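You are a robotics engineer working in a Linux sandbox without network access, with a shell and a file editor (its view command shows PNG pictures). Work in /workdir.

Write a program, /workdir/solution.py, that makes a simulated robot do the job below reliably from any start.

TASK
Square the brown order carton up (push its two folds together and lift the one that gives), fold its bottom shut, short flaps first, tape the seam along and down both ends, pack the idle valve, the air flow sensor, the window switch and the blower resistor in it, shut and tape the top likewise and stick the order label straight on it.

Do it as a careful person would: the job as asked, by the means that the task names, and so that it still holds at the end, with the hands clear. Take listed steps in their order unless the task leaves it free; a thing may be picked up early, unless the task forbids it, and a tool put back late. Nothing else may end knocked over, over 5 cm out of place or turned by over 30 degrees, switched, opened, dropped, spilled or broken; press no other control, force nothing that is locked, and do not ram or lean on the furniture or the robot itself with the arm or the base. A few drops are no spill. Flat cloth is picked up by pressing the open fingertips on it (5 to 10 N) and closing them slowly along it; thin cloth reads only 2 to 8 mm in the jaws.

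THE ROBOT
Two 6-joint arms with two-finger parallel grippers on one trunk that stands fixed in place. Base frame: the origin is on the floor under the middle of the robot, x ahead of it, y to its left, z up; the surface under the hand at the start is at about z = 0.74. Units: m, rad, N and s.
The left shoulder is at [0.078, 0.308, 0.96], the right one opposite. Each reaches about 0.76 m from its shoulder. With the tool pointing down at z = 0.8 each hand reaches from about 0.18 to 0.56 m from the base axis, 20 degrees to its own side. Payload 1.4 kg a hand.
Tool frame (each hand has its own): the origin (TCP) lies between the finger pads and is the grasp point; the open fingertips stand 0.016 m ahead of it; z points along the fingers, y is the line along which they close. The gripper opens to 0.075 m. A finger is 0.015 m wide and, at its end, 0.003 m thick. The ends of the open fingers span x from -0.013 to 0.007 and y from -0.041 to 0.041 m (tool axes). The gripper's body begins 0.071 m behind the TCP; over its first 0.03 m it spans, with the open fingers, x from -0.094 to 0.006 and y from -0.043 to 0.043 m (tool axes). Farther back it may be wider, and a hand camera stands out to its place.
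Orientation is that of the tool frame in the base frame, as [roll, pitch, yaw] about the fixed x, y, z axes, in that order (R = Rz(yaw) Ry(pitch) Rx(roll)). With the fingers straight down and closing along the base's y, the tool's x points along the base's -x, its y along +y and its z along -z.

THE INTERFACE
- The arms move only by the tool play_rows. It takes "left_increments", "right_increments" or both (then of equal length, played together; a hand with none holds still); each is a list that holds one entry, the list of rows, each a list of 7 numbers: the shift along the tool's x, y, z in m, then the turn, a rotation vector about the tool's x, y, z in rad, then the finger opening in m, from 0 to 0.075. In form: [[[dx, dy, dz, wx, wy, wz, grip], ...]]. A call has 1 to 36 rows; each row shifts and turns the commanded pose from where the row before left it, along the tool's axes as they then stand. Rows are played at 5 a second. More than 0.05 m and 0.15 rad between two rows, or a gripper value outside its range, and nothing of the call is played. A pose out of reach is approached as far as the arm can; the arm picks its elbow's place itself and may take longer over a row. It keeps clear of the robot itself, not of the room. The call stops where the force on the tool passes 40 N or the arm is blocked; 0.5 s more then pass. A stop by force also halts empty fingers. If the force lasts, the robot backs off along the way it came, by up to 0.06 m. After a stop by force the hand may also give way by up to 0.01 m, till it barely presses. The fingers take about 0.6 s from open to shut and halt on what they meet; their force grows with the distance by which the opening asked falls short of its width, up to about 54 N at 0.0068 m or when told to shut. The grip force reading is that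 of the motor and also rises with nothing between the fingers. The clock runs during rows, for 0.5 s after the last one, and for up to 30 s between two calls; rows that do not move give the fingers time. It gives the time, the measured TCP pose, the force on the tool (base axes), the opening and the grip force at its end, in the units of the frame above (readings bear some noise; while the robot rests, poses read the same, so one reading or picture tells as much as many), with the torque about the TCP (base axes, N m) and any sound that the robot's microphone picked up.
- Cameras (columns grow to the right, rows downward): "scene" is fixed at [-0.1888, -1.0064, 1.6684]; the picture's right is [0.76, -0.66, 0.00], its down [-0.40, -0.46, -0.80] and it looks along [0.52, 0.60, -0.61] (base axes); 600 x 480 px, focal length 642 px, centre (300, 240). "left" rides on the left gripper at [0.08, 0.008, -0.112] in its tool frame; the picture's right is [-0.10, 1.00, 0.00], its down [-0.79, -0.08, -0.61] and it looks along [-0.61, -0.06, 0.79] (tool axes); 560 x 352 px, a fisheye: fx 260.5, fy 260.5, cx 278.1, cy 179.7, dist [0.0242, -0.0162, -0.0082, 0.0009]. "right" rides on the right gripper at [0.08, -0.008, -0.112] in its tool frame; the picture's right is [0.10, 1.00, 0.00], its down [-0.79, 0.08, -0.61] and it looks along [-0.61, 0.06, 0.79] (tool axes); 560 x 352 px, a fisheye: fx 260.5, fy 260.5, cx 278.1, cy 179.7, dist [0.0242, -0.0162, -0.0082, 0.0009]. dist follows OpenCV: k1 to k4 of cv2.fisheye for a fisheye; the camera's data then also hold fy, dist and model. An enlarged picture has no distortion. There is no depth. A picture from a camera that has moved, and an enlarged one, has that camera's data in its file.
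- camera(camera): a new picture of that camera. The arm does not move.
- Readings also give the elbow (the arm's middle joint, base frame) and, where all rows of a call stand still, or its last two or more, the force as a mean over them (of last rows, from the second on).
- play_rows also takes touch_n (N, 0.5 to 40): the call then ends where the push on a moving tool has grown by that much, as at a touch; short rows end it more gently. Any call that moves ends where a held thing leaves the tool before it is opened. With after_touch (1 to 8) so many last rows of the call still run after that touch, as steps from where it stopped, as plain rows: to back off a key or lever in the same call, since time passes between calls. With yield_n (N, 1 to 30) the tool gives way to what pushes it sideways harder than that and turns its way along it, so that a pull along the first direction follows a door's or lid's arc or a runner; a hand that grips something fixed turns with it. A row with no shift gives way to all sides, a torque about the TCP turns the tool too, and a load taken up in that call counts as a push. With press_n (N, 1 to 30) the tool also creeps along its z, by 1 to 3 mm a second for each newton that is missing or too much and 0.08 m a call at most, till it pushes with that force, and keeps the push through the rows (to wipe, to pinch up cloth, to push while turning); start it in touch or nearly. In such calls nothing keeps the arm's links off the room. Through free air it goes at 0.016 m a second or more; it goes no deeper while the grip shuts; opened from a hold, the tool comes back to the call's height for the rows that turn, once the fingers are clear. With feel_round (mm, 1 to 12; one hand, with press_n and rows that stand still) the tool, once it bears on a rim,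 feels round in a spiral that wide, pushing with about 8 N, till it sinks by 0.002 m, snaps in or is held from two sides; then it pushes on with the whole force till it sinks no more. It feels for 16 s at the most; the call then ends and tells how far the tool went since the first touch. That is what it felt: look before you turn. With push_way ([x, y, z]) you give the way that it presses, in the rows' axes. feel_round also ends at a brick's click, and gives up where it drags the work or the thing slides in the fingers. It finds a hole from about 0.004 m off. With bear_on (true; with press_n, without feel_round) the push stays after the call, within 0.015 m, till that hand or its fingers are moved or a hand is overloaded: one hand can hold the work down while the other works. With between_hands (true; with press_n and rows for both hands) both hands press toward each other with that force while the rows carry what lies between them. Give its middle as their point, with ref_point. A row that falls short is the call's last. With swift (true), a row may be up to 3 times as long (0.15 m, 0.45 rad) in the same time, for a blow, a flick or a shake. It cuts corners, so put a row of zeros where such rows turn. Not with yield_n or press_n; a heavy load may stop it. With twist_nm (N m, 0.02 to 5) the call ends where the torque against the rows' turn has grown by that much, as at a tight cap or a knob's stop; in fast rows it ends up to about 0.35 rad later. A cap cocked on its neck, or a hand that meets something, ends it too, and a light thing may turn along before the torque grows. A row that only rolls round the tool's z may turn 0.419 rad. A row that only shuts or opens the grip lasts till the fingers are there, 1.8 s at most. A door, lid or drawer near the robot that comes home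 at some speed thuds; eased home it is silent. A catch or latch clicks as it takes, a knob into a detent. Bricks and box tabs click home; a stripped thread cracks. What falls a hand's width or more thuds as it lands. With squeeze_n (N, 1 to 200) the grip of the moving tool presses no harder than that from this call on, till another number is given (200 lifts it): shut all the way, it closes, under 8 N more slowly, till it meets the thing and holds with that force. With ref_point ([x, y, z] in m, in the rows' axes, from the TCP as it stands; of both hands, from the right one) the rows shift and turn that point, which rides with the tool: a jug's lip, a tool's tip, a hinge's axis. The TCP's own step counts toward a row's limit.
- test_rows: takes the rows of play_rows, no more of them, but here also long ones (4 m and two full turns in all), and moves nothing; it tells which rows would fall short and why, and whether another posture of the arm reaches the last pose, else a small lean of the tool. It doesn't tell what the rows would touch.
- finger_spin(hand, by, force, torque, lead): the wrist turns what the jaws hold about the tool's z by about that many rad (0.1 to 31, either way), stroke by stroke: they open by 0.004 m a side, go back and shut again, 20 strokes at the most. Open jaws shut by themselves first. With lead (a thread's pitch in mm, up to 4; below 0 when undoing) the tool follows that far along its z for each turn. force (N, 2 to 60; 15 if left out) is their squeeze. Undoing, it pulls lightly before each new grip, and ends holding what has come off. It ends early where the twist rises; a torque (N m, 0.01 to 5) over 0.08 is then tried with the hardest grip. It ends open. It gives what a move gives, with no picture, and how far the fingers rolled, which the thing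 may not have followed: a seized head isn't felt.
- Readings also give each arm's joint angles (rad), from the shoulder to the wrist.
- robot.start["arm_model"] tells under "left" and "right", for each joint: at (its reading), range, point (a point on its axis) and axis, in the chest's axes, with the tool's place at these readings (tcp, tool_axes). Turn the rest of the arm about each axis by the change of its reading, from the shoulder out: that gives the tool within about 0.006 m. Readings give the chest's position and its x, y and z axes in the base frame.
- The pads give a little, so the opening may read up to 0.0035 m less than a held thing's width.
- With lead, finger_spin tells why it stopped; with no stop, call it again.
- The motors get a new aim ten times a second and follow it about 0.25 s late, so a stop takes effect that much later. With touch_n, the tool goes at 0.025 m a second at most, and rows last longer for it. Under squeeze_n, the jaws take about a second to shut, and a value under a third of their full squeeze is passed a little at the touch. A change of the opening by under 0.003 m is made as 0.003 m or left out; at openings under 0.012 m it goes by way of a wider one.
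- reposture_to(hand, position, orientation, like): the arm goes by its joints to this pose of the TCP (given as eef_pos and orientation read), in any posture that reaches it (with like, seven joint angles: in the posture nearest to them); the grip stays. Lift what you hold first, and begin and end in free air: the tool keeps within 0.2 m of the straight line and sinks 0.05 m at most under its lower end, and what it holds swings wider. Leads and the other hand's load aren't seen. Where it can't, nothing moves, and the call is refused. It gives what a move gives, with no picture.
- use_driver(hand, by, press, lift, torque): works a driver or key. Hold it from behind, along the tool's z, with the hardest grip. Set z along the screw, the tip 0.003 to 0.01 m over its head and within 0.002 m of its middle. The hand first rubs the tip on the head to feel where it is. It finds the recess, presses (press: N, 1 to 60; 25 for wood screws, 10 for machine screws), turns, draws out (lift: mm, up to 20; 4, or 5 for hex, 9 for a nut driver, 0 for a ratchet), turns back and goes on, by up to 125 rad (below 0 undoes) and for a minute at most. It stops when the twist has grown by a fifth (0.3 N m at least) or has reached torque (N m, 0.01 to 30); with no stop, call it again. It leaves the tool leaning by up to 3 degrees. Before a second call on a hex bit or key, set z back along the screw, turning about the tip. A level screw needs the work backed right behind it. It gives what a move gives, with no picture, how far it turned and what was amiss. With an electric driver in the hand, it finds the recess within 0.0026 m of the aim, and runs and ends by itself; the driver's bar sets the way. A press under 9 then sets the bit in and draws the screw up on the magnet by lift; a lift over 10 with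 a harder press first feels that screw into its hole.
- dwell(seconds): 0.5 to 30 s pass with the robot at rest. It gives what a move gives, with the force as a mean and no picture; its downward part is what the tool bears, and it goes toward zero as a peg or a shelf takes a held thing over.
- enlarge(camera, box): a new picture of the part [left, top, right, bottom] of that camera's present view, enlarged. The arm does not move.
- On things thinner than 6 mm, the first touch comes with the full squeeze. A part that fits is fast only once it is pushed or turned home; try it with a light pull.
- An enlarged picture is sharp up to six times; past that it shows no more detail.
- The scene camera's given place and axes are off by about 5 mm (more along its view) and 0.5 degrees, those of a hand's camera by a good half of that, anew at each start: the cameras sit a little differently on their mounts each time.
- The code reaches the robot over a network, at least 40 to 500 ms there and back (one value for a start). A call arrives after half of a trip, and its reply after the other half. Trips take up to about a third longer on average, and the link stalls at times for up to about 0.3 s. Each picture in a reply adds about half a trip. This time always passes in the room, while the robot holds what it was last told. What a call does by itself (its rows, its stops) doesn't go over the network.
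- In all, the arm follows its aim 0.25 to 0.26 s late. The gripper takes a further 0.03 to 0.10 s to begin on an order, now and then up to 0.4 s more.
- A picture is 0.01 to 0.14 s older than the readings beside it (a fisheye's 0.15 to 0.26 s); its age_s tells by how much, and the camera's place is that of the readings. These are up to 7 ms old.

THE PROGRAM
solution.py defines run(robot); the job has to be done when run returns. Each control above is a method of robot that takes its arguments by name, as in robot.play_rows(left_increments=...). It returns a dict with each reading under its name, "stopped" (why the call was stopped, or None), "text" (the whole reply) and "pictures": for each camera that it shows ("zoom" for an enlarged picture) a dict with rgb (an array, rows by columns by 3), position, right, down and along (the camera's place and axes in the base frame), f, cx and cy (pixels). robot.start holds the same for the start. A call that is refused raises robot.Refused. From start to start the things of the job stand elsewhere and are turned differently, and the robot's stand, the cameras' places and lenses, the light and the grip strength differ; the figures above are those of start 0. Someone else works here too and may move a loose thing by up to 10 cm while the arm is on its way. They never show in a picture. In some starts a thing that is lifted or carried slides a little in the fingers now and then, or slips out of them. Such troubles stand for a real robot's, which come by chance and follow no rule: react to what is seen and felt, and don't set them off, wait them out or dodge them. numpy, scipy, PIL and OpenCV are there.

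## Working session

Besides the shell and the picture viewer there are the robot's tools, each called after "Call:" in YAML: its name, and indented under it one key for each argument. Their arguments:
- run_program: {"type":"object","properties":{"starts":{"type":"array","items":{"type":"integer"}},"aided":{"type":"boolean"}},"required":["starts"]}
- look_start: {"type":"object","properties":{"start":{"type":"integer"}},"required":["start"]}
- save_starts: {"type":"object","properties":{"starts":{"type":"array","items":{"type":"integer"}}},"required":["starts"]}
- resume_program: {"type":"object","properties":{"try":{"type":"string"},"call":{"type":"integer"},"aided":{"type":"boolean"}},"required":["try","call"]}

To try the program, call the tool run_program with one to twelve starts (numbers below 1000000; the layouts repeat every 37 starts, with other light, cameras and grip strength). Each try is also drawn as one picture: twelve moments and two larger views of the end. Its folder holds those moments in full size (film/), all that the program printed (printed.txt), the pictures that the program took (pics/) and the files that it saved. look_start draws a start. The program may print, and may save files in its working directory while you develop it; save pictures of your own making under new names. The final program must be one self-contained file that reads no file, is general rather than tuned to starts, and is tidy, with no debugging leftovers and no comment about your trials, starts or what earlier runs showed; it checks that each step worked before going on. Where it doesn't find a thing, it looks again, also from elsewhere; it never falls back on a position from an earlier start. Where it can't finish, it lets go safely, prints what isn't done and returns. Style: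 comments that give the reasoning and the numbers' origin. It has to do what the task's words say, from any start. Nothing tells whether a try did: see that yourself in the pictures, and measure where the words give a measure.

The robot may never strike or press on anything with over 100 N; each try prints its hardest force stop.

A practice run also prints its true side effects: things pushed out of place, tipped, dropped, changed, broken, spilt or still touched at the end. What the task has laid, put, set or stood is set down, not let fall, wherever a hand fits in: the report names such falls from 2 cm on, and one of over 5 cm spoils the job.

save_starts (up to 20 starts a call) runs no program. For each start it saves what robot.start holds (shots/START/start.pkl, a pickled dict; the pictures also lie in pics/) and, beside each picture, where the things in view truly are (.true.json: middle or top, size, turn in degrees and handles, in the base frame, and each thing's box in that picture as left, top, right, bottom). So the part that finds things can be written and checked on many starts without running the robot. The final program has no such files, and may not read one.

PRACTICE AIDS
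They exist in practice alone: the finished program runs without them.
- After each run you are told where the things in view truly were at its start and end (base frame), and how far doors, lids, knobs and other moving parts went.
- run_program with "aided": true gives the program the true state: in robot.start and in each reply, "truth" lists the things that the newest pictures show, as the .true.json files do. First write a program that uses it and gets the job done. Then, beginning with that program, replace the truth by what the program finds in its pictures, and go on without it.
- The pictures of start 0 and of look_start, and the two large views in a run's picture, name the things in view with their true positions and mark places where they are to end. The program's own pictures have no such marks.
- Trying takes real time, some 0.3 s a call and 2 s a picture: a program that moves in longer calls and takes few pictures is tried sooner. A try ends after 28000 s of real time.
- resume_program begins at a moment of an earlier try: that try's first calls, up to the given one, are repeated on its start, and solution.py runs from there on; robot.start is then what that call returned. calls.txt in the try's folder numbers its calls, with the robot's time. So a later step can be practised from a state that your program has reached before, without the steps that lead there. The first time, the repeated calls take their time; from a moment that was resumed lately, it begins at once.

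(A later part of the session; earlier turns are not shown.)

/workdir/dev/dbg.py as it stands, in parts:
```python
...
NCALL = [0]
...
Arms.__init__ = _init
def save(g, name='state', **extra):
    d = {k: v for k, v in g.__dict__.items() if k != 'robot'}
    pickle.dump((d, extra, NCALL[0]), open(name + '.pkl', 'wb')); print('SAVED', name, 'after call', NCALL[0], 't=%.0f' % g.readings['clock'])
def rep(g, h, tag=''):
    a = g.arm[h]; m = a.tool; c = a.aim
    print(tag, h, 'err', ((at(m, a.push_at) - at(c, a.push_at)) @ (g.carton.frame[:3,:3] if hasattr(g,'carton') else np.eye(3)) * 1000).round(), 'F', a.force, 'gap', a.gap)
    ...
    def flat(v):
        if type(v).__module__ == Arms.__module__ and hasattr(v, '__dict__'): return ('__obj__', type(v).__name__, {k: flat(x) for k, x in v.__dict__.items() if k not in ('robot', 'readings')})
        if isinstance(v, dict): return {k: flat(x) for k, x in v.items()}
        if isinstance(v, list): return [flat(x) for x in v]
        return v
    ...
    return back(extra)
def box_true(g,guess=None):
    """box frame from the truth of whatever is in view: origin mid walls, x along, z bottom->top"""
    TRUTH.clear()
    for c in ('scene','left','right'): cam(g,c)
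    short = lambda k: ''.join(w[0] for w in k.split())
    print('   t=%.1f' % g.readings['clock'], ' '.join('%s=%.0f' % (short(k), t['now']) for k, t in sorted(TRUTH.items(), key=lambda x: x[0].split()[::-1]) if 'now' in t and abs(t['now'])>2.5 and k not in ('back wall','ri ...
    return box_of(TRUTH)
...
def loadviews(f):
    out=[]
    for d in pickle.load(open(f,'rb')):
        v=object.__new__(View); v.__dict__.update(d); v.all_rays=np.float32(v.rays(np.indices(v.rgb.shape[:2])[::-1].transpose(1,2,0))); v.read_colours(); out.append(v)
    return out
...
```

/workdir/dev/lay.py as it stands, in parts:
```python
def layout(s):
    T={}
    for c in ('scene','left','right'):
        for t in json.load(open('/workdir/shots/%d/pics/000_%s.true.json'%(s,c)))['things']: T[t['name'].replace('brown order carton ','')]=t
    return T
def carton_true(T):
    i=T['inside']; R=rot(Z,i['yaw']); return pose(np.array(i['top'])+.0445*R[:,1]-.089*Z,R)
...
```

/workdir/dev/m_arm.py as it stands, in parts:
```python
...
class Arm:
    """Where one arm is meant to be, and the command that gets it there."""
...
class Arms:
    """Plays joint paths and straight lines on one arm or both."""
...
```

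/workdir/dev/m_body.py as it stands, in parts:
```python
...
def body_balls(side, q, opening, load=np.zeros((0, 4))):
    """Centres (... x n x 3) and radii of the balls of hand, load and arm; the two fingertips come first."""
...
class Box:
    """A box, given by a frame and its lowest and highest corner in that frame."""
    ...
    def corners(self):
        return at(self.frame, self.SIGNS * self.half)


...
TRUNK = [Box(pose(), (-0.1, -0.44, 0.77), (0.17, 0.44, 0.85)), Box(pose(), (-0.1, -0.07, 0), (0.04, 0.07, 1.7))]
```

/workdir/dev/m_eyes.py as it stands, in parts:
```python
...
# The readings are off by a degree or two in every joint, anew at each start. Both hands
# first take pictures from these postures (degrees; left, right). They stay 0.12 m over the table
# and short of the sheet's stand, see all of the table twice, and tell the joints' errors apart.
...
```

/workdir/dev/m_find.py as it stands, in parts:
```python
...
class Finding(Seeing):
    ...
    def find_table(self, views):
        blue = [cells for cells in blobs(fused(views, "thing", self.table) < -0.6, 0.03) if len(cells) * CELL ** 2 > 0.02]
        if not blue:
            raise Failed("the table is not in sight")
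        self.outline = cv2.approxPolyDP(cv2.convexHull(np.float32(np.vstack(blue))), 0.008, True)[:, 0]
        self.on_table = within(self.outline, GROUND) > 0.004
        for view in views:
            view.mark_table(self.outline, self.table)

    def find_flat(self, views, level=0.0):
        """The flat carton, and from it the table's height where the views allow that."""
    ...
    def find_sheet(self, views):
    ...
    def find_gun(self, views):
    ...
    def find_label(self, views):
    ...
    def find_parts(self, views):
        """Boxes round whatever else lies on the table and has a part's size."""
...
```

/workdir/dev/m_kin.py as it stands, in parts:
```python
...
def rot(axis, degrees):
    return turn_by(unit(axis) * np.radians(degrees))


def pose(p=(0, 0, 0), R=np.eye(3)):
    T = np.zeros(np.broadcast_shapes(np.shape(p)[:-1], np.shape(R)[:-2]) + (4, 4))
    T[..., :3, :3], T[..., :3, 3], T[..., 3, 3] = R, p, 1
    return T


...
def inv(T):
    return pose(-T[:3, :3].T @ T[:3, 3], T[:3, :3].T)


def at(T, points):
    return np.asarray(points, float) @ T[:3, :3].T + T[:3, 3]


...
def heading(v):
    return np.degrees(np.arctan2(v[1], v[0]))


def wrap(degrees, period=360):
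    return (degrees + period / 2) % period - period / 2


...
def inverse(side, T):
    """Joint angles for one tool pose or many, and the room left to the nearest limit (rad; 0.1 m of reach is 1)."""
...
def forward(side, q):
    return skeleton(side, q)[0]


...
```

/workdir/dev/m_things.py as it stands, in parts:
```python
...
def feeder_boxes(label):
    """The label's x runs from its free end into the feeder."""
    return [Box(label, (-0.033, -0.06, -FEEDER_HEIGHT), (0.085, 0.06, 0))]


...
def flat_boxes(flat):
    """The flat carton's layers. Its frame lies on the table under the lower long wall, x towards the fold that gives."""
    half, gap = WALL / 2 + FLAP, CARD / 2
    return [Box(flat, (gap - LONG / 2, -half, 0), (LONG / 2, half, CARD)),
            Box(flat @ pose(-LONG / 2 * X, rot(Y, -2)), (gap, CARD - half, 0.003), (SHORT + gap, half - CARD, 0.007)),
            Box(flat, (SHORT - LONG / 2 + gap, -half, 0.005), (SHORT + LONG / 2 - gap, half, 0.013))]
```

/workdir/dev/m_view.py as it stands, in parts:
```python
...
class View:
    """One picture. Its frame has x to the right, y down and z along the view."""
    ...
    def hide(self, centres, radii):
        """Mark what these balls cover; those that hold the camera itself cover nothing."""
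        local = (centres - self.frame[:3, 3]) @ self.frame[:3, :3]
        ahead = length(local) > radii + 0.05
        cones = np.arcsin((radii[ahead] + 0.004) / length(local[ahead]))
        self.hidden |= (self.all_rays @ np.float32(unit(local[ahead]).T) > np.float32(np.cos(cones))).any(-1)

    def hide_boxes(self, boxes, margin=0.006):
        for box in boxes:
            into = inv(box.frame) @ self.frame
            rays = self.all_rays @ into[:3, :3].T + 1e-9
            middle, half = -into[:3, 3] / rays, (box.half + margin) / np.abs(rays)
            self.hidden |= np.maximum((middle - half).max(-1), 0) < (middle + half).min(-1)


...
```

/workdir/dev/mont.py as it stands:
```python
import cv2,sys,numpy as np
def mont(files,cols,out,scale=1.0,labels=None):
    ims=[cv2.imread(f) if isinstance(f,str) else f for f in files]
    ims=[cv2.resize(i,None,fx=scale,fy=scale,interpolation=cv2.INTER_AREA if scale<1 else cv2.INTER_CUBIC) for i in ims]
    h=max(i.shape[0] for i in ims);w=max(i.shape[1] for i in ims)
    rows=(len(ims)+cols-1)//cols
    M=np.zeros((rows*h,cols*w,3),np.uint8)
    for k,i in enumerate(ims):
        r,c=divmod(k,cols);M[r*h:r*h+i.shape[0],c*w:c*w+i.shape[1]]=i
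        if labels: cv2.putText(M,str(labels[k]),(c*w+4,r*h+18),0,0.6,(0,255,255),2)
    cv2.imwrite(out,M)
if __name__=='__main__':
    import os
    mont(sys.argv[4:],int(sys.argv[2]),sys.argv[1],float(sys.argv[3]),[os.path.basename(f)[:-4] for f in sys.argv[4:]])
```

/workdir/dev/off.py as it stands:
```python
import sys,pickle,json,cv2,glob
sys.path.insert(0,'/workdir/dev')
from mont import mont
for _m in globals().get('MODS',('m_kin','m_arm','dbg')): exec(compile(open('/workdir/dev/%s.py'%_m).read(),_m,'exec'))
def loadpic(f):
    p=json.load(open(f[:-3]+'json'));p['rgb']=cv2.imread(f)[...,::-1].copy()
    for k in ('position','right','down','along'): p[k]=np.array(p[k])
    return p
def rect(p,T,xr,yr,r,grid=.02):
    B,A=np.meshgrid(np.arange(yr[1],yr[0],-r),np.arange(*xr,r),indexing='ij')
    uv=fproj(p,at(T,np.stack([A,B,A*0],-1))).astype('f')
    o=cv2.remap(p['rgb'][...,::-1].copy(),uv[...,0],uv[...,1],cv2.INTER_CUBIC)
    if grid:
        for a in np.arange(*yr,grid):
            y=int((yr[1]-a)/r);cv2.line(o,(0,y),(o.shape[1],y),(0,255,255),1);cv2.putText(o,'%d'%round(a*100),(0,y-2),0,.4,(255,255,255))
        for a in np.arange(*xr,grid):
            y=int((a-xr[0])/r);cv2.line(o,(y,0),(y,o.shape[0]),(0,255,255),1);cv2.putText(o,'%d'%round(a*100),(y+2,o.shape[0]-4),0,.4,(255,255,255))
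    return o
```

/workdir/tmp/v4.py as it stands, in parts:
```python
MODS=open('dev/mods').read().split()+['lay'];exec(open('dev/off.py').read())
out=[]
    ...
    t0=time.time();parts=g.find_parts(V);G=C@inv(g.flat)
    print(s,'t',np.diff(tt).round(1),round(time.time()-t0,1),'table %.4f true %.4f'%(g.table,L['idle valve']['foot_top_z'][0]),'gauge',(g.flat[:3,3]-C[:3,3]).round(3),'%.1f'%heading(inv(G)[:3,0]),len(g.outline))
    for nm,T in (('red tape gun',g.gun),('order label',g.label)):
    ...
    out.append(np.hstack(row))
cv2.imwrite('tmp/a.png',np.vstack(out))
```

Call:
run_program:
  starts: [12,30,7]
  aided: true

```text
start 12: the program crashed; ended at 41 s after 22 calls; force stops 0; side effects: none; picture: runs/051_start12/film.png
truly, at the start (base frame, m): idle valve middle [0.483, 0.214, 0.759], turned 80.0 degrees; brown order carton inside top [0.418, 0.004, 0.829], turned -80.0 degrees; air flow sensor middle [0.234, 0.353, 0.754], turned 81.0 degrees; window switch middle [0.346, 0.389, 0.756], turned 45.0 degrees; blower resistor middle [0.275, 0.27, 0.756], turned 174.0 degrees; order label middle [0.566, 0.279, 0.816], turned -80.0 degrees; brown order carton front bottom flap middle [0.37, -0.005, 0.743], turned to 0.0 degrees (shut 90.0, open 0.0); brown order carton left bottom flap middle [0.367, 0.03, 0.749], turned to 0.0 degrees (shut 90.0, open 0.0); brown order carton back bottom flap middle [0.4, -0.172, 0.752], turned to 0.0 degrees (shut 90.0, open 0.0); brown order carton left wall middle [0.456, 0.046, 0.749], turned to 2.0 degrees (shut 90.0, open 0.0); brown order carton right bottom flap middle [0.41, -0.206, 0.746], turned to -0.0 degrees (shut 90.0, open 0.0); brown order carton back wall middle [0.492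, -0.155, 0.752], turned to 178.0 degrees (shut 90.0, open 0.0); brown order carton right wall middle [0.498, -0.19, 0.746], turned to 2.0 degrees (shut 90.0, open 0.0); brown order carton left top flap middle [0.544, 0.062, 0.749], turned to 0.0 degrees (shut 90.0, open 0.0); brown order carton front top flap middle [0.554, 0.028, 0.743], turned to 0.0 degrees (shut 90.0, open 0.0); label feeder middle [0.592, 0.284, 0.778], turned -80.0 degrees
truly, at the end (base frame, m): brown order carton middle [0.462, 0.012, 0.743], turned -80.0 degrees; idle valve middle [0.483, 0.214, 0.759], turned 80.0 degrees; brown order carton inside top [0.418, 0.004, 0.829], turned -80.0 degrees; air flow sensor middle [0.234, 0.353, 0.754], turned 81.0 degrees; window switch middle [0.346, 0.389, 0.756], turned 45.0 degrees; blower resistor middle [0.275, 0.27, 0.756], turned 174.0 degrees; order label middle [0.566, 0.279, 0.816], turned -80.0 degrees; label feeder middle [0.592, 0.284, 0.778], turned -80.0 degrees; brown order carton left bottom flap middle [0.367, 0.03, 0.749], turned to 0.0 degrees (shut 90.0, open 0.0); brown order carton left wall middle [0.456, 0.046, 0.749], turned to 2.0 degrees (shut 90.0, open 0.0); brown order carton front bottom flap middle [0.37, -0.005, 0.743], turned to 0.0 degrees (shut 90.0, open 0.0); brown order carton left top flap middle [0.544, 0.062, 0.749], turned to 0.0 degrees (shut 90.0, open 0.0); brown order carton back bottom flap middle [0.4, -0.172, 0.752], turned to 0.0 degrees (shut 90.0, open 0.0); brown order carton front top flap middle [0.554, 0.028, 0.743], turned to 0.0 degrees (shut 90.0, open 0.0); brown order carton back wall middle [0.492, -0.155, 0.752], turned to 178.0 degrees (shut 90.0, open 0.0); brown order carton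 right bottom flap middle [0.41, -0.206, 0.746], turned to -0.0 degrees (shut 90.0, open 0.0)
truly, parts that move: brown order carton front bottom flap turns from 90 (shut) to 0 (open) degrees: 0 at the start, 0 to 0 on the way, 0 at the end; brown order carton left bottom flap turns from 90 (shut) to 0 (open) degrees: 0 at the start, 0 to 0 on the way, 0 at the end; brown order carton back bottom flap turns from 90 (shut) to 0 (open) degrees: 0 at the start, 0 to 0 on the way, 0 at the end; brown order carton left wall turns from 90 (shut) to 0 (open) degrees: 2 at the start, 2 to 2 on the way, 2 at the end; brown order carton right bottom flap turns from 90 (shut) to 0 (open) degrees: -0 at the start, -0 to -0 on the way, -0 at the end; brown order carton back wall turns from 90 (shut) to 0 (open) degrees: 178 at the start, 178 to 178 on the way, 178 at the end; brown order carton right wall turns from 90 (shut) to 0 (open) degrees: 2 at the start, 2 to 2 on the way, 2 at the end; brown order carton left top flap turns from 90 (shut) to 0 (open) degrees: 0 at the start, 0 to 0 on the way, 0 at the end
Traceback (most recent call last):
  File "solution.py", line 1526, in run
    g=Taping(robot); g.find_all(); save(g,'found'); print('parts',[b.frame[:2,3].round(2) for b in g.solids['parts']])
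                                   ~~~~^^^^^^^^^^^
  File "solution.py", line 1448, in save
    pickle.dump((flat(g)[2], flat(extra), NCALL[0]), open(name + '.pkl', 'wb')); print('SAVED', name, 'after call', NCALL[0], 't=%.0f' % g.readings['clock'])
    ~~~~~~~~~~~^^^^^^^^^^^^^^^^^^^^^^^^^^^^^^^^^^^^^^^^^^^^^^^^^^^^^^^^^^^^^^^^
_pickle.PicklingError: Can't pickle <class '<run_path>.View'>: import of module '<run_path>' failed

start 30: the program crashed; ended at 42 s after 22 calls; force stops 0; side effects: none; picture: runs/051_start30/film.png
truly, at the start (base frame, m): brown order carton middle [0.443, -0.031, 0.751], turned -74.0 degrees; idle valve middle [0.505, 0.176, 0.767], turned 6.0 degrees; brown order carton inside top [0.4, -0.044, 0.838], turned -74.0 degrees; air flow sensor middle [0.359, 0.157, 0.762], turned 101.0 degrees; window switch middle [0.435, 0.275, 0.765], turned 8.0 degrees; blower resistor middle [0.329, 0.39, 0.764], turned 59.0 degrees; order label middle [0.571, 0.306, 0.824], turned -73.0 degrees; brown order carton left bottom flap middle [0.347, -0.023, 0.758], turned to 0.0 degrees (shut 90.0, open 0.0); brown order carton front bottom flap middle [0.353, -0.058, 0.751], turned to 0.0 degrees (shut 90.0, open 0.0); brown order carton left wall middle [0.433, 0.002, 0.758], turned to 2.0 degrees (shut 90.0, open 0.0); brown order carton back bottom flap middle [0.401, -0.221, 0.761], turned to 0.0 degrees (shut 90.0, open 0.0); brown order carton left top flap middle [0.52, 0.028, 0.758], turned to 0.0 degrees (shut 90.0, open 0.0); brown order carton back wall middle [0.491, -0.194, 0.761], turned to 178.0 degrees (shut 90.0, open 0.0); label feeder middle [0.596, 0.314, 0.787], turned -73.0 degrees; brown order carton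 front top flap middle [0.533, -0.005, 0.751], turned to 0.0 degrees (shut 90.0, open 0.0); brown order carton back top flap middle [0.581, -0.168, 0.761], turned to 0.0 degrees (shut 90.0, open 0.0)
truly, at the end (base frame, m): brown order carton middle [0.443, -0.031, 0.751], turned -74.0 degrees; idle valve middle [0.505, 0.176, 0.767], turned 6.0 degrees; brown order carton inside top [0.4, -0.044, 0.838], turned -74.0 degrees; air flow sensor middle [0.359, 0.157, 0.762], turned 101.0 degrees; window switch middle [0.435, 0.275, 0.765], turned 8.0 degrees; blower resistor middle [0.329, 0.39, 0.764], turned 59.0 degrees; order label middle [0.571, 0.306, 0.824], turned -73.0 degrees; label feeder middle [0.596, 0.314, 0.787], turned -73.0 degrees; brown order carton left bottom flap middle [0.347, -0.023, 0.758], turned to 0.0 degrees (shut 90.0, open 0.0); brown order carton left wall middle [0.433, 0.002, 0.758], turned to 2.0 degrees (shut 90.0, open 0.0); brown order carton front bottom flap middle [0.353, -0.058, 0.751], turned to 0.0 degrees (shut 90.0, open 0.0); brown order carton left top flap middle [0.52, 0.028, 0.758], turned to 0.0 degrees (shut 90.0, open 0.0); brown order carton front top flap middle [0.533, -0.005, 0.751], turned to 0.0 degrees (shut 90.0, open 0.0); brown order carton back bottom flap middle [0.401, -0.221, 0.761], turned to 0.0 degrees (shut 90.0, open 0.0); brown order carton back wall middle [0.491, -0.194, 0.761], turned to 178.0 degrees (shut 90.0, open 0.0)
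truly, parts that move: brown order carton left bottom flap turns from 90 (shut) to 0 (open) degrees: 0 at the start, 0 to 0 on the way, 0 at the end; brown order carton front bottom flap turns from 90 (shut) to 0 (open) degrees: 0 at the start, 0 to 0 on the way, 0 at the end; brown order carton left wall turns from 90 (shut) to 0 (open) degrees: 2 at the start, 2 to 2 on the way, 2 at the end; brown order carton back bottom flap turns from 90 (shut) to 0 (open) degrees: 0 at the start, 0 to 0 on the way, 0 at the end; brown order carton left top flap turns from 90 (shut) to 0 (open) degrees: 0 at the start, 0 to 0 on the way, 0 at the end; brown order carton back wall turns from 90 (shut) to 0 (open) degrees: 178 at the start, 178 to 178 on the way, 178 at the end; brown order carton front top flap turns from 90 (shut) to 0 (open) degrees: 0 at the start, 0 to 0 on the way, 0 at the end; brown order carton back top flap turns from 90 (shut) to 0 (open) degrees: 0 at the start, 0 to 0 on the way, 0 at the end
Traceback (most recent call last):
  File "solution.py", line 1526, in run
    g=Taping(robot); g.find_all(); save(g,'found'); print('parts',[b.frame[:2,3].round(2) for b in g.solids['parts']])
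                                   ~~~~^^^^^^^^^^^
  File "solution.py", line 1448, in save
    pickle.dump((flat(g)[2], flat(extra), NCALL[0]), open(name + '.pkl', 'wb')); print('SAVED', name, 'after call', NCALL[0], 't=%.0f' % g.readings['clock'])
    ~~~~~~~~~~~^^^^^^^^^^^^^^^^^^^^^^^^^^^^^^^^^^^^^^^^^^^^^^^^^^^^^^^^^^^^^^^^
_pickle.PicklingError: Can't pickle <class '<run_path>.View'>: import of module '<run_path>' failed

start 7: the program crashed; ended at 41 s after 22 calls; force stops 0; side effects: none; picture: runs/051_start7/film.png
truly, at the start (base frame, m): brown order carton middle [0.531, -0.285, 0.74], turned -94.0 degrees; idle valve middle [0.547, 0.054, 0.756], turned 69.0 degrees; brown order carton inside top [0.487, -0.282, 0.827], turned -94.0 degrees; air flow sensor middle [0.49, -0.086, 0.751], turned -179.0 degrees; window switch middle [0.432, 0.034, 0.754], turned 156.0 degrees; blower resistor middle [0.586, -0.106, 0.753], turned -73.0 degrees; order label middle [0.75, -0.051, 0.814], turned -101.0 degrees; brown order carton left bottom flap middle [0.444, -0.243, 0.747], turned to 0.0 degrees (shut 90.0, open 0.0); brown order carton front bottom flap middle [0.438, -0.278, 0.74], turned to 0.0 degrees (shut 90.0, open 0.0); brown order carton back bottom flap middle [0.425, -0.447, 0.75], turned to 0.0 degrees (shut 90.0, open 0.0); brown order carton left wall middle [0.534, -0.25, 0.747], turned to 2.0 degrees (shut 90.0, open 0.0); brown order carton back wall middle [0.519, -0.454, 0.75], turned to 178.0 degrees (shut 90.0, open 0.0); brown order carton left top flap middle [0.624, -0.256, 0.747], turned to 0.0 degrees (shut 90.0, open 0.0); brown order carton front top flap middle [0.625, -0.292, 0.74], turned to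 0.0 degrees (shut 90.0, open 0.0)
truly, at the end (base frame, m): brown order carton middle [0.531, -0.285, 0.74], turned -94.0 degrees; idle valve middle [0.547, 0.054, 0.756], turned 69.0 degrees; brown order carton inside top [0.487, -0.282, 0.827], turned -94.0 degrees; air flow sensor middle [0.49, -0.086, 0.751], turned -179.0 degrees; window switch middle [0.432, 0.034, 0.754], turned 156.0 degrees; blower resistor middle [0.586, -0.106, 0.753], turned -73.0 degrees; order label middle [0.75, -0.051, 0.814], turned -101.0 degrees
truly, parts that move: brown order carton left bottom flap turns from 90 (shut) to 0 (open) degrees: 0 at the start, 0 to 0 on the way, 0 at the end; brown order carton front bottom flap turns from 90 (shut) to 0 (open) degrees: 0 at the start, 0 to 0 on the way, 0 at the end; brown order carton back bottom flap turns from 90 (shut) to 0 (open) degrees: 0 at the start, 0 to 0 on the way, 0 at the end; brown order carton left wall turns from 90 (shut) to 0 (open) degrees: 2 at the start, 2 to 2 on the way, 2 at the end; brown order carton back wall turns from 90 (shut) to 0 (open) degrees: 178 at the start, 178 to 178 on the way, 178 at the end; brown order carton left top flap turns from 90 (shut) to 0 (open) degrees: 0 at the start, 0 to 0 on the way, 0 at the end; brown order carton front top flap turns from 90 (shut) to 0 (open) degrees: 0 at the start, 0 to 0 on the way, 0 at the end; brown order carton back top flap turns from 90 (shut) to 0 (open) degrees: 0 at the start, 0 to 0 on the way, 0 at the end
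Traceback (most recent call last):
  File "solution.py", line 1526, in run
    g=Taping(robot); g.find_all(); save(g,'found'); print('parts',[b.frame[:2,3].round(2) for b in g.solids['parts']])
                                   ~~~~^^^^^^^^^^^
  File "solution.py", line 1448, in save
    pickle.dump((flat(g)[2], flat(extra), NCALL[0]), open(name + '.pkl', 'wb')); print('SAVED', name, 'after call', NCALL[0], 't=%.0f' % g.readings['clock'])
    ~~~~~~~~~~~^^^^^^^^^^^^^^^^^^^^^^^^^^^^^^^^^^^^^^^^^^^^^^^^^^^^^^^^^^^^^^^^
_pickle.PicklingError: Can't pickle <class '<run_path>.View'>: import of module '<run_path>' failed
```

```bash
cd /workdir && python3 - <<'E'
import re
s=open('dev/dbg.py').read()
a=s.index("def save(g, name='state', **extra):\n    d = {k"); b=s.index("def rep(")
s=s[:a]+s[b:]
a=s.index("def save(g"); b=s.index("def box_true")
s=s[:a]+'''class _P(pickle.Pickler):
    def persistent_id(self, o):
        if isinstance(o, type) and o.__module__ == Arms.__module__: return o.__name__
class _U(pickle.Unpickler):
    def persistent_load(self, n): return globals()[n]
def save(g, name='state', **extra):
    _P(open(name + '.pkl', 'wb')).dump(({k: v for k, v in g.__dict__.items() if k not in ('robot', 'patches')}, extra, NCALL[0])); print('SAVED', name, 'after call', NCALL[0], 't=%.0f' % g.readings['clock'])
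def load(g, run, name='state'):
    d, extra, n = _U(open('/workdir/runs/%s/%s.pkl' % (run, name), 'rb')).load()
    if hasattr(g, 'readings') and not globals().get('DRY'): d.pop('readings')
    g.__dict__.update(d); NCALL[0] += n
    for a in g.arm.values(): a.readings = g.readings
    return extra
'''+s[b:]
open('dev/dbg.py','w').write(s)
E
ls shots | wc -l; python3 - <<'E'
import json
T={}
for s in range(37):
    n=set()
    try:
        for c in ('scene','left','right'):
            for t in json.load(open('/workdir/shots/%d/pics/000_%s.true.json'%(s,c)))['things']: n.add(t['name'].replace('brown order carton ',''))
    except Exception as e: print(s,e); continue
    print(s,[k for k in ('inside','idle valve','air flow sensor','window switch','blower resistor','order label','red tape gun') if k not in n],end='; ')
print(n)
E
ls tmp/*.pkl tmp/*.json tmp/*.npy 2>/dev/null
```

```text
37
0 ['red tape gun']; 1 ['red tape gun']; 2 ['red tape gun']; 3 ['red tape gun']; 4 ['red tape gun']; 5 ['red tape gun']; 6 ['red tape gun']; 7 ['red tape gun']; 8 ['red tape gun']; 9 ['red tape gun']; 10 ['red tape gun']; 11 ['red tape gun']; 12 ['red tape gun']; 13 ['red tape gun']; 14 ['red tape gun']; 15 ['red tape gun']; 16 ['red tape gun']; 17 ['red tape gun']; 18 ['red tape gun']; 19 ['red tape gun']; 20 ['red tape gun']; 21 ['red tape gun']; 22 ['red tape gun']; 23 ['red tape gun']; 24 []; 25 ['red tape gun']; 26 ['red tape gun']; 27 ['red tape gun']; 28 []; 29 ['red tape gun']; 30 ['red tape gun']; 31 ['red tape gun']; 32 ['red tape gun']; 33 ['red tape gun']; 34 ['red tape gun']; 35 ['red tape gun']; 36 ['red tape gun']; {'air flow sensor', 'left wall', 'order label', 'back top flap', 'blower resistor', 'right bottom flap', 'back bottom flap', 'window switch', 'back wall', 'left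 top flap', 'brown order carton', 'left bottom flap', 'front top flap', 'front bottom flap', 'inside', 'idle valve'}
tmp/log.pkl
tmp/views.pkl
```

```bash
cd /workdir && cat > tmp/worlds.py <<'E'
MODS=open('dev/mods').read().split()+['lay'];exec(open('dev/off.py').read())
W={};out=[]
for s in range(37):
    p=S(s);L=layout(s);p['fy']=p['f'];p['dist']=[1/3,2/15,17/315,62/2835]
    v=View('scene',p); st=pickle.load(open('shots/%d/start.pkl'%s,'rb'))
    for h in SIDES: v.hide(*body_balls(h,Arm(h,st).joints,.075))
    v.hide_boxes(TRUNK)
    g=object.__new__(Finding);g.table=L['idle valve']['foot_top_z'][0];g.solids={'trunk':TRUNK}
    V=[v]
    for h in SIDES:
        w=View(h,st['pictures'][h]); w.hide(*body_balls(h,Arm(h,st).joints,.075)); V.append(w)
    g.find_table(V[:1])
    g.flat=carton_true(L);g.flat[2,3]=g.table;g.solids['carton']=flat_boxes(g.flat)
    for f in (g.find_sheet,g.find_gun):
        try: f(V[:1])
        except Exception as e: print(s,e)
    t=L['order label'];g.label=pose(t['centre'],rot(Z,wrap(t['yaw']+90,180)));g.solids['feeder']=feeder_boxes(g.label)
    g.solids['parts']=[Box(pose(L[n]['centre'],rot(Z,L[n]['yaw'])),-np.array(L[n]['size'])/2,np.array(L[n]['size'])/2) for n in ('idle valve','air flow sensor','window switch','blower resistor')]
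    W[s]={k:x for k,x in g.__dict__.items() if k!='on_table'}
    o=np.full((240,380,3),255,np.uint8);P=lambda q:np.int32(np.c_[(0.7-q[:,1])*220,(1.1-q[:,0])*220])
    cv2.polylines(o,[P(g.outline)],True,(255,100,0))
    for k,bs in g.solids.items():
        for b in bs: cv2.polylines(o,[cv2.convexHull(P(b.corners()))],True,{'gun':(0,0,255),'carton':(0,100,150),'parts':(0,150,0)}.get(k,(90,90,90)))
    cv2.putText(o,str(s),(3,20),0,.6,(0,0,0));out.append(o)
_P(open('dev/worlds.pkl','wb')).dump(W)
out+=[out[0]*0]*3
cv2.imwrite('tmp/a.png',np.vstack([np.hstack(out[i:i+5]) for i in range(0,40,5)]))
print(L['idle valve'],L['order label'])
E
time python3 tmp/worlds.py
```

```text
1 the tape gun is not in sight
8 the tape gun is not in sight
9 the tape gun is not in sight
10 the tape gun is not in sight
12 the tape gun is not in sight
16 the tape gun is not in sight
17 the tape gun is not in sight
18 the tape gun is not in sight
19 the tape gun is not in sight
21 the tape gun is not in sight
22 the tape gun is not in sight
24 the tape gun is not in sight
26 the tape gun is not in sight
27 the tape gun is not in sight
28 the tape gun is not in sight
32 the tape gun is not in sight
33 the tape gun is not in sight
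{'name': 'idle valve', 'centre': [0.395, 0.064, 0.766], 'size': [0.07, 0.049, 0.036], 'yaw': 153.0, 'tilt': 0, 'foot_top_z': [0.748, 0.784], 'box': [430, 130, 471, 173]} {'name': 'order label', 'centre': [0.628, -0.067, 0.823], 'size': [0.076, 0.114, 0.0], 'yaw': -54.0, 'tilt': 0, 'foot_top_z': [0.822, 0.824]}
real	0m13.486s
user	0m13.408s
sys	0m0.324s
```

View /workdir/tmp/a.png

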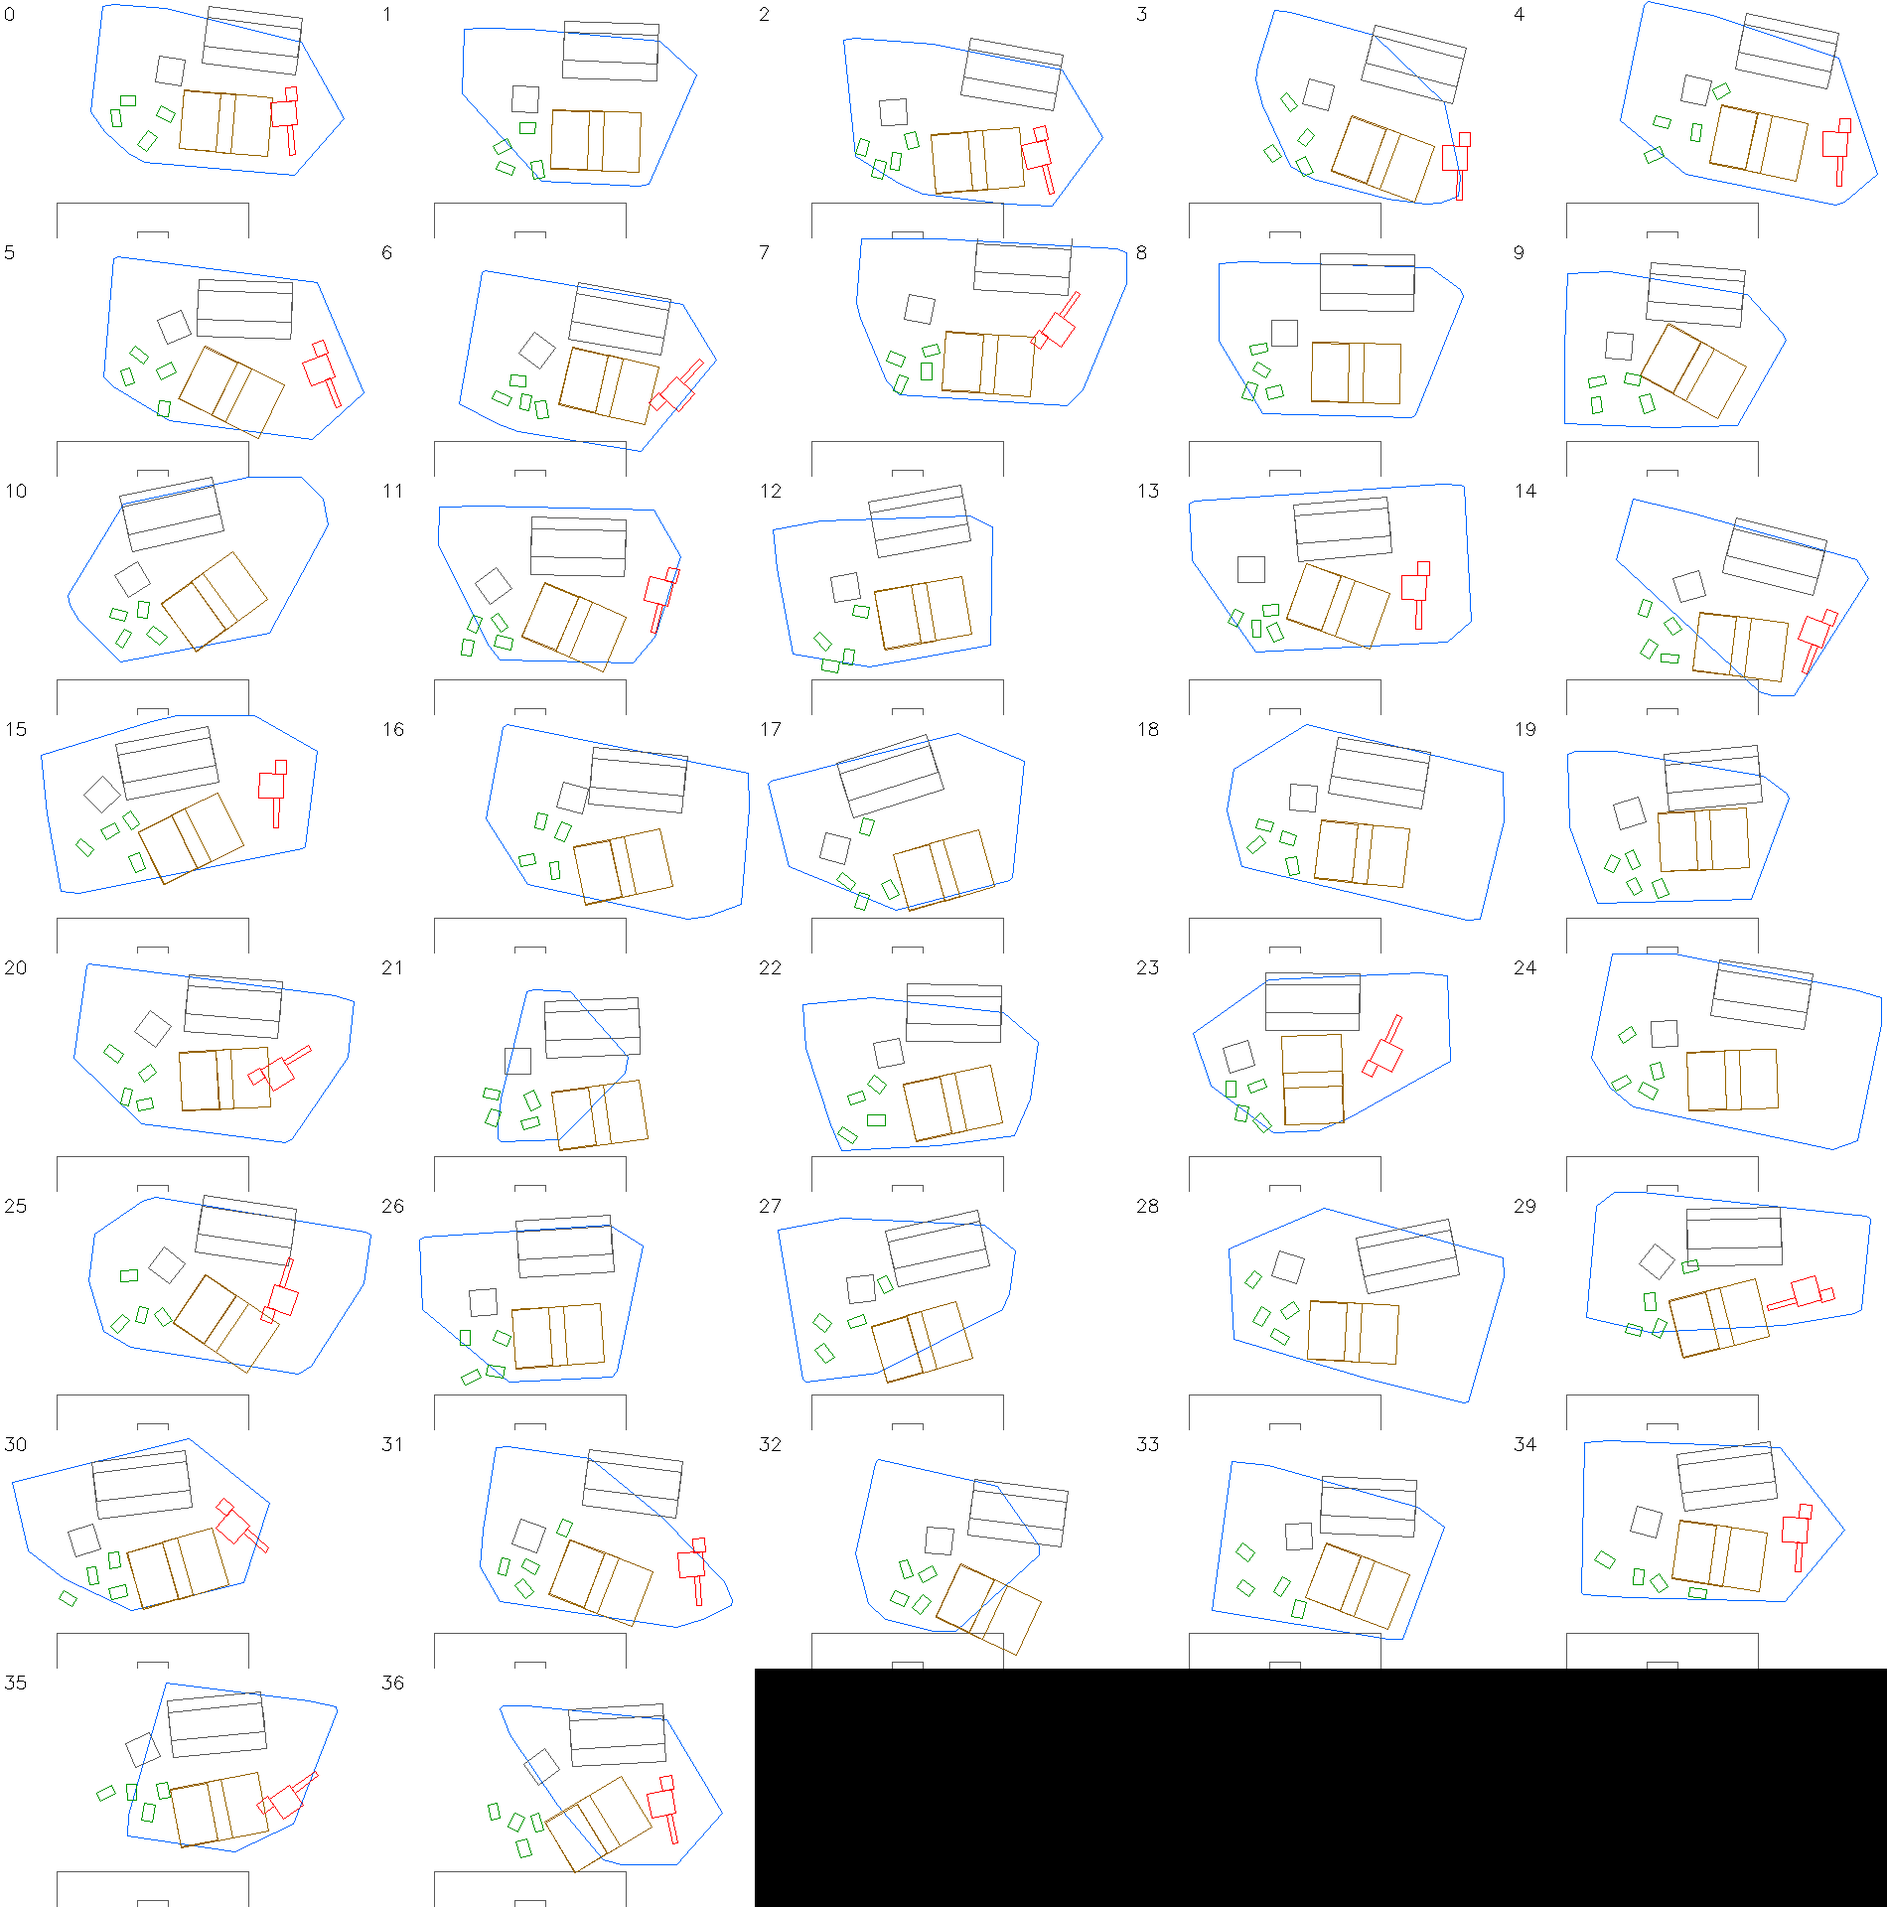

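```bash
cd /workdir && cat > tmp/worlds2.py <<'E'
MODS=open('dev/mods').read().split()+['lay'];exec(open('dev/off.py').read())
W=_U(open('dev/worlds.pkl','rb')).load()
for s in (12,3,23,20,7,30):
    V=loadviews('runs/050_start%d/views.pkl'%s)
    for v in V: v.hide(*body_balls(v.name,v.joints,0))
    g=object.__new__(Finding);g.table=.74;g.solids={'trunk':TRUNK}
    g.find_table(V);g.find_flat(V,.008);g.find_sheet(V);g.find_gun(V);g.find_label(V);g.solids['parts']=g.find_parts(V)
    F=g.solids['sheet'][1].frame
    print(s,len(g.solids['parts']),at(inv(F),np.c_[g.outline,np.zeros(len(g.outline))])[:,:2].round(2).tolist(),'gun',(inv(g.flat)@g.gun)[:2,3].round(2),round(heading((inv(F)@g.gun)[:3,0])),g.gun[:2,3].round(2),round(heading(g.gun[:3,0])))
    W[s]={k:x for k,x in g.__dict__.items() if k!='on_table'};W[s]['real']=True
    eye={v.name:(inv(forward(v.name,v.joints))@v.frame,v,~v.hidden) for v in V[-2:]}
st=pickle.load(open('shots/0/start.pkl','rb'))
for h in SIDES:
    a=Arm(h,st);v=View(h,st['pictures'][h]);v.hide(*body_balls(h,inverse(h,a.reading)[0],0));eye[h]=(inv(a.reading)@v.frame,v,~v.hidden)
W['eye']=eye
_P(open('dev/worlds.pkl','wb')).dump(W)
E
python3 tmp/worlds2.py; grep -ho "red tape gun middle [^;]*" -r runs/*/*.txt 2>/dev/null | sort | uniq | head
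```

```text
12 4 [[-0.0, -0.56], [0.02, -0.47], [0.04, 0.66], [0.02, 0.67], [-0.64, 0.69], [-0.65, 0.67], [-0.67, -0.55], [-0.66, -0.56]] gun [0.44 0.02] 9 [ 0.56 -0.41] 21
3 4 [[0.01, 0.66], [-0.56, 0.69], [-0.64, 0.69], [-0.66, -0.26], [-0.59, -0.55], [0.02, -0.42], [0.03, 0.64]] gun [0.41 0.08] 10 [ 0.36 -0.77] -2
23 4 [[0.05, -0.6], [0.07, -0.49], [0.04, 0.62], [-0.63, 0.62], [-0.65, 0.58], [-0.63, -0.59], [-0.61, -0.62]] gun [ 0.15 -0.35] 13 [ 0.6  -0.47] 15
20 6 [[0.07, 0.68], [-0.18, 0.71], [-0.6, 0.73], [-0.67, -0.48], [-0.65, -0.53], [-0.03, -0.55], [0.02, -0.54], [0.04, -0.45], [0.08, 0.63]] gun [0.37 0.04] 135 [ 0.58 -0.61] 131
7 4 [[0.01, 0.72], [-0.66, 0.73], [-0.68, -0.3], [-0.68, -0.47], [-0.66, -0.51], [-0.2, -0.51], [-0.03, -0.49], [-0.0, -0.48], [0.01, -0.42], [0.02, 0.44]] gun [0.4  0.13] 12 [ 0.64 -0.69] 9
30 4 [[0.12, -0.64], [0.15, -0.4], [0.05, 0.57], [0.01, 0.58], [-0.63, 0.52], [-0.64, 0.48], [-0.54, -0.54], [-0.51, -0.72], [-0.49, -0.73]] gun [0.41 0.09] 41 [ 0.65 -0.4 ] 48
```

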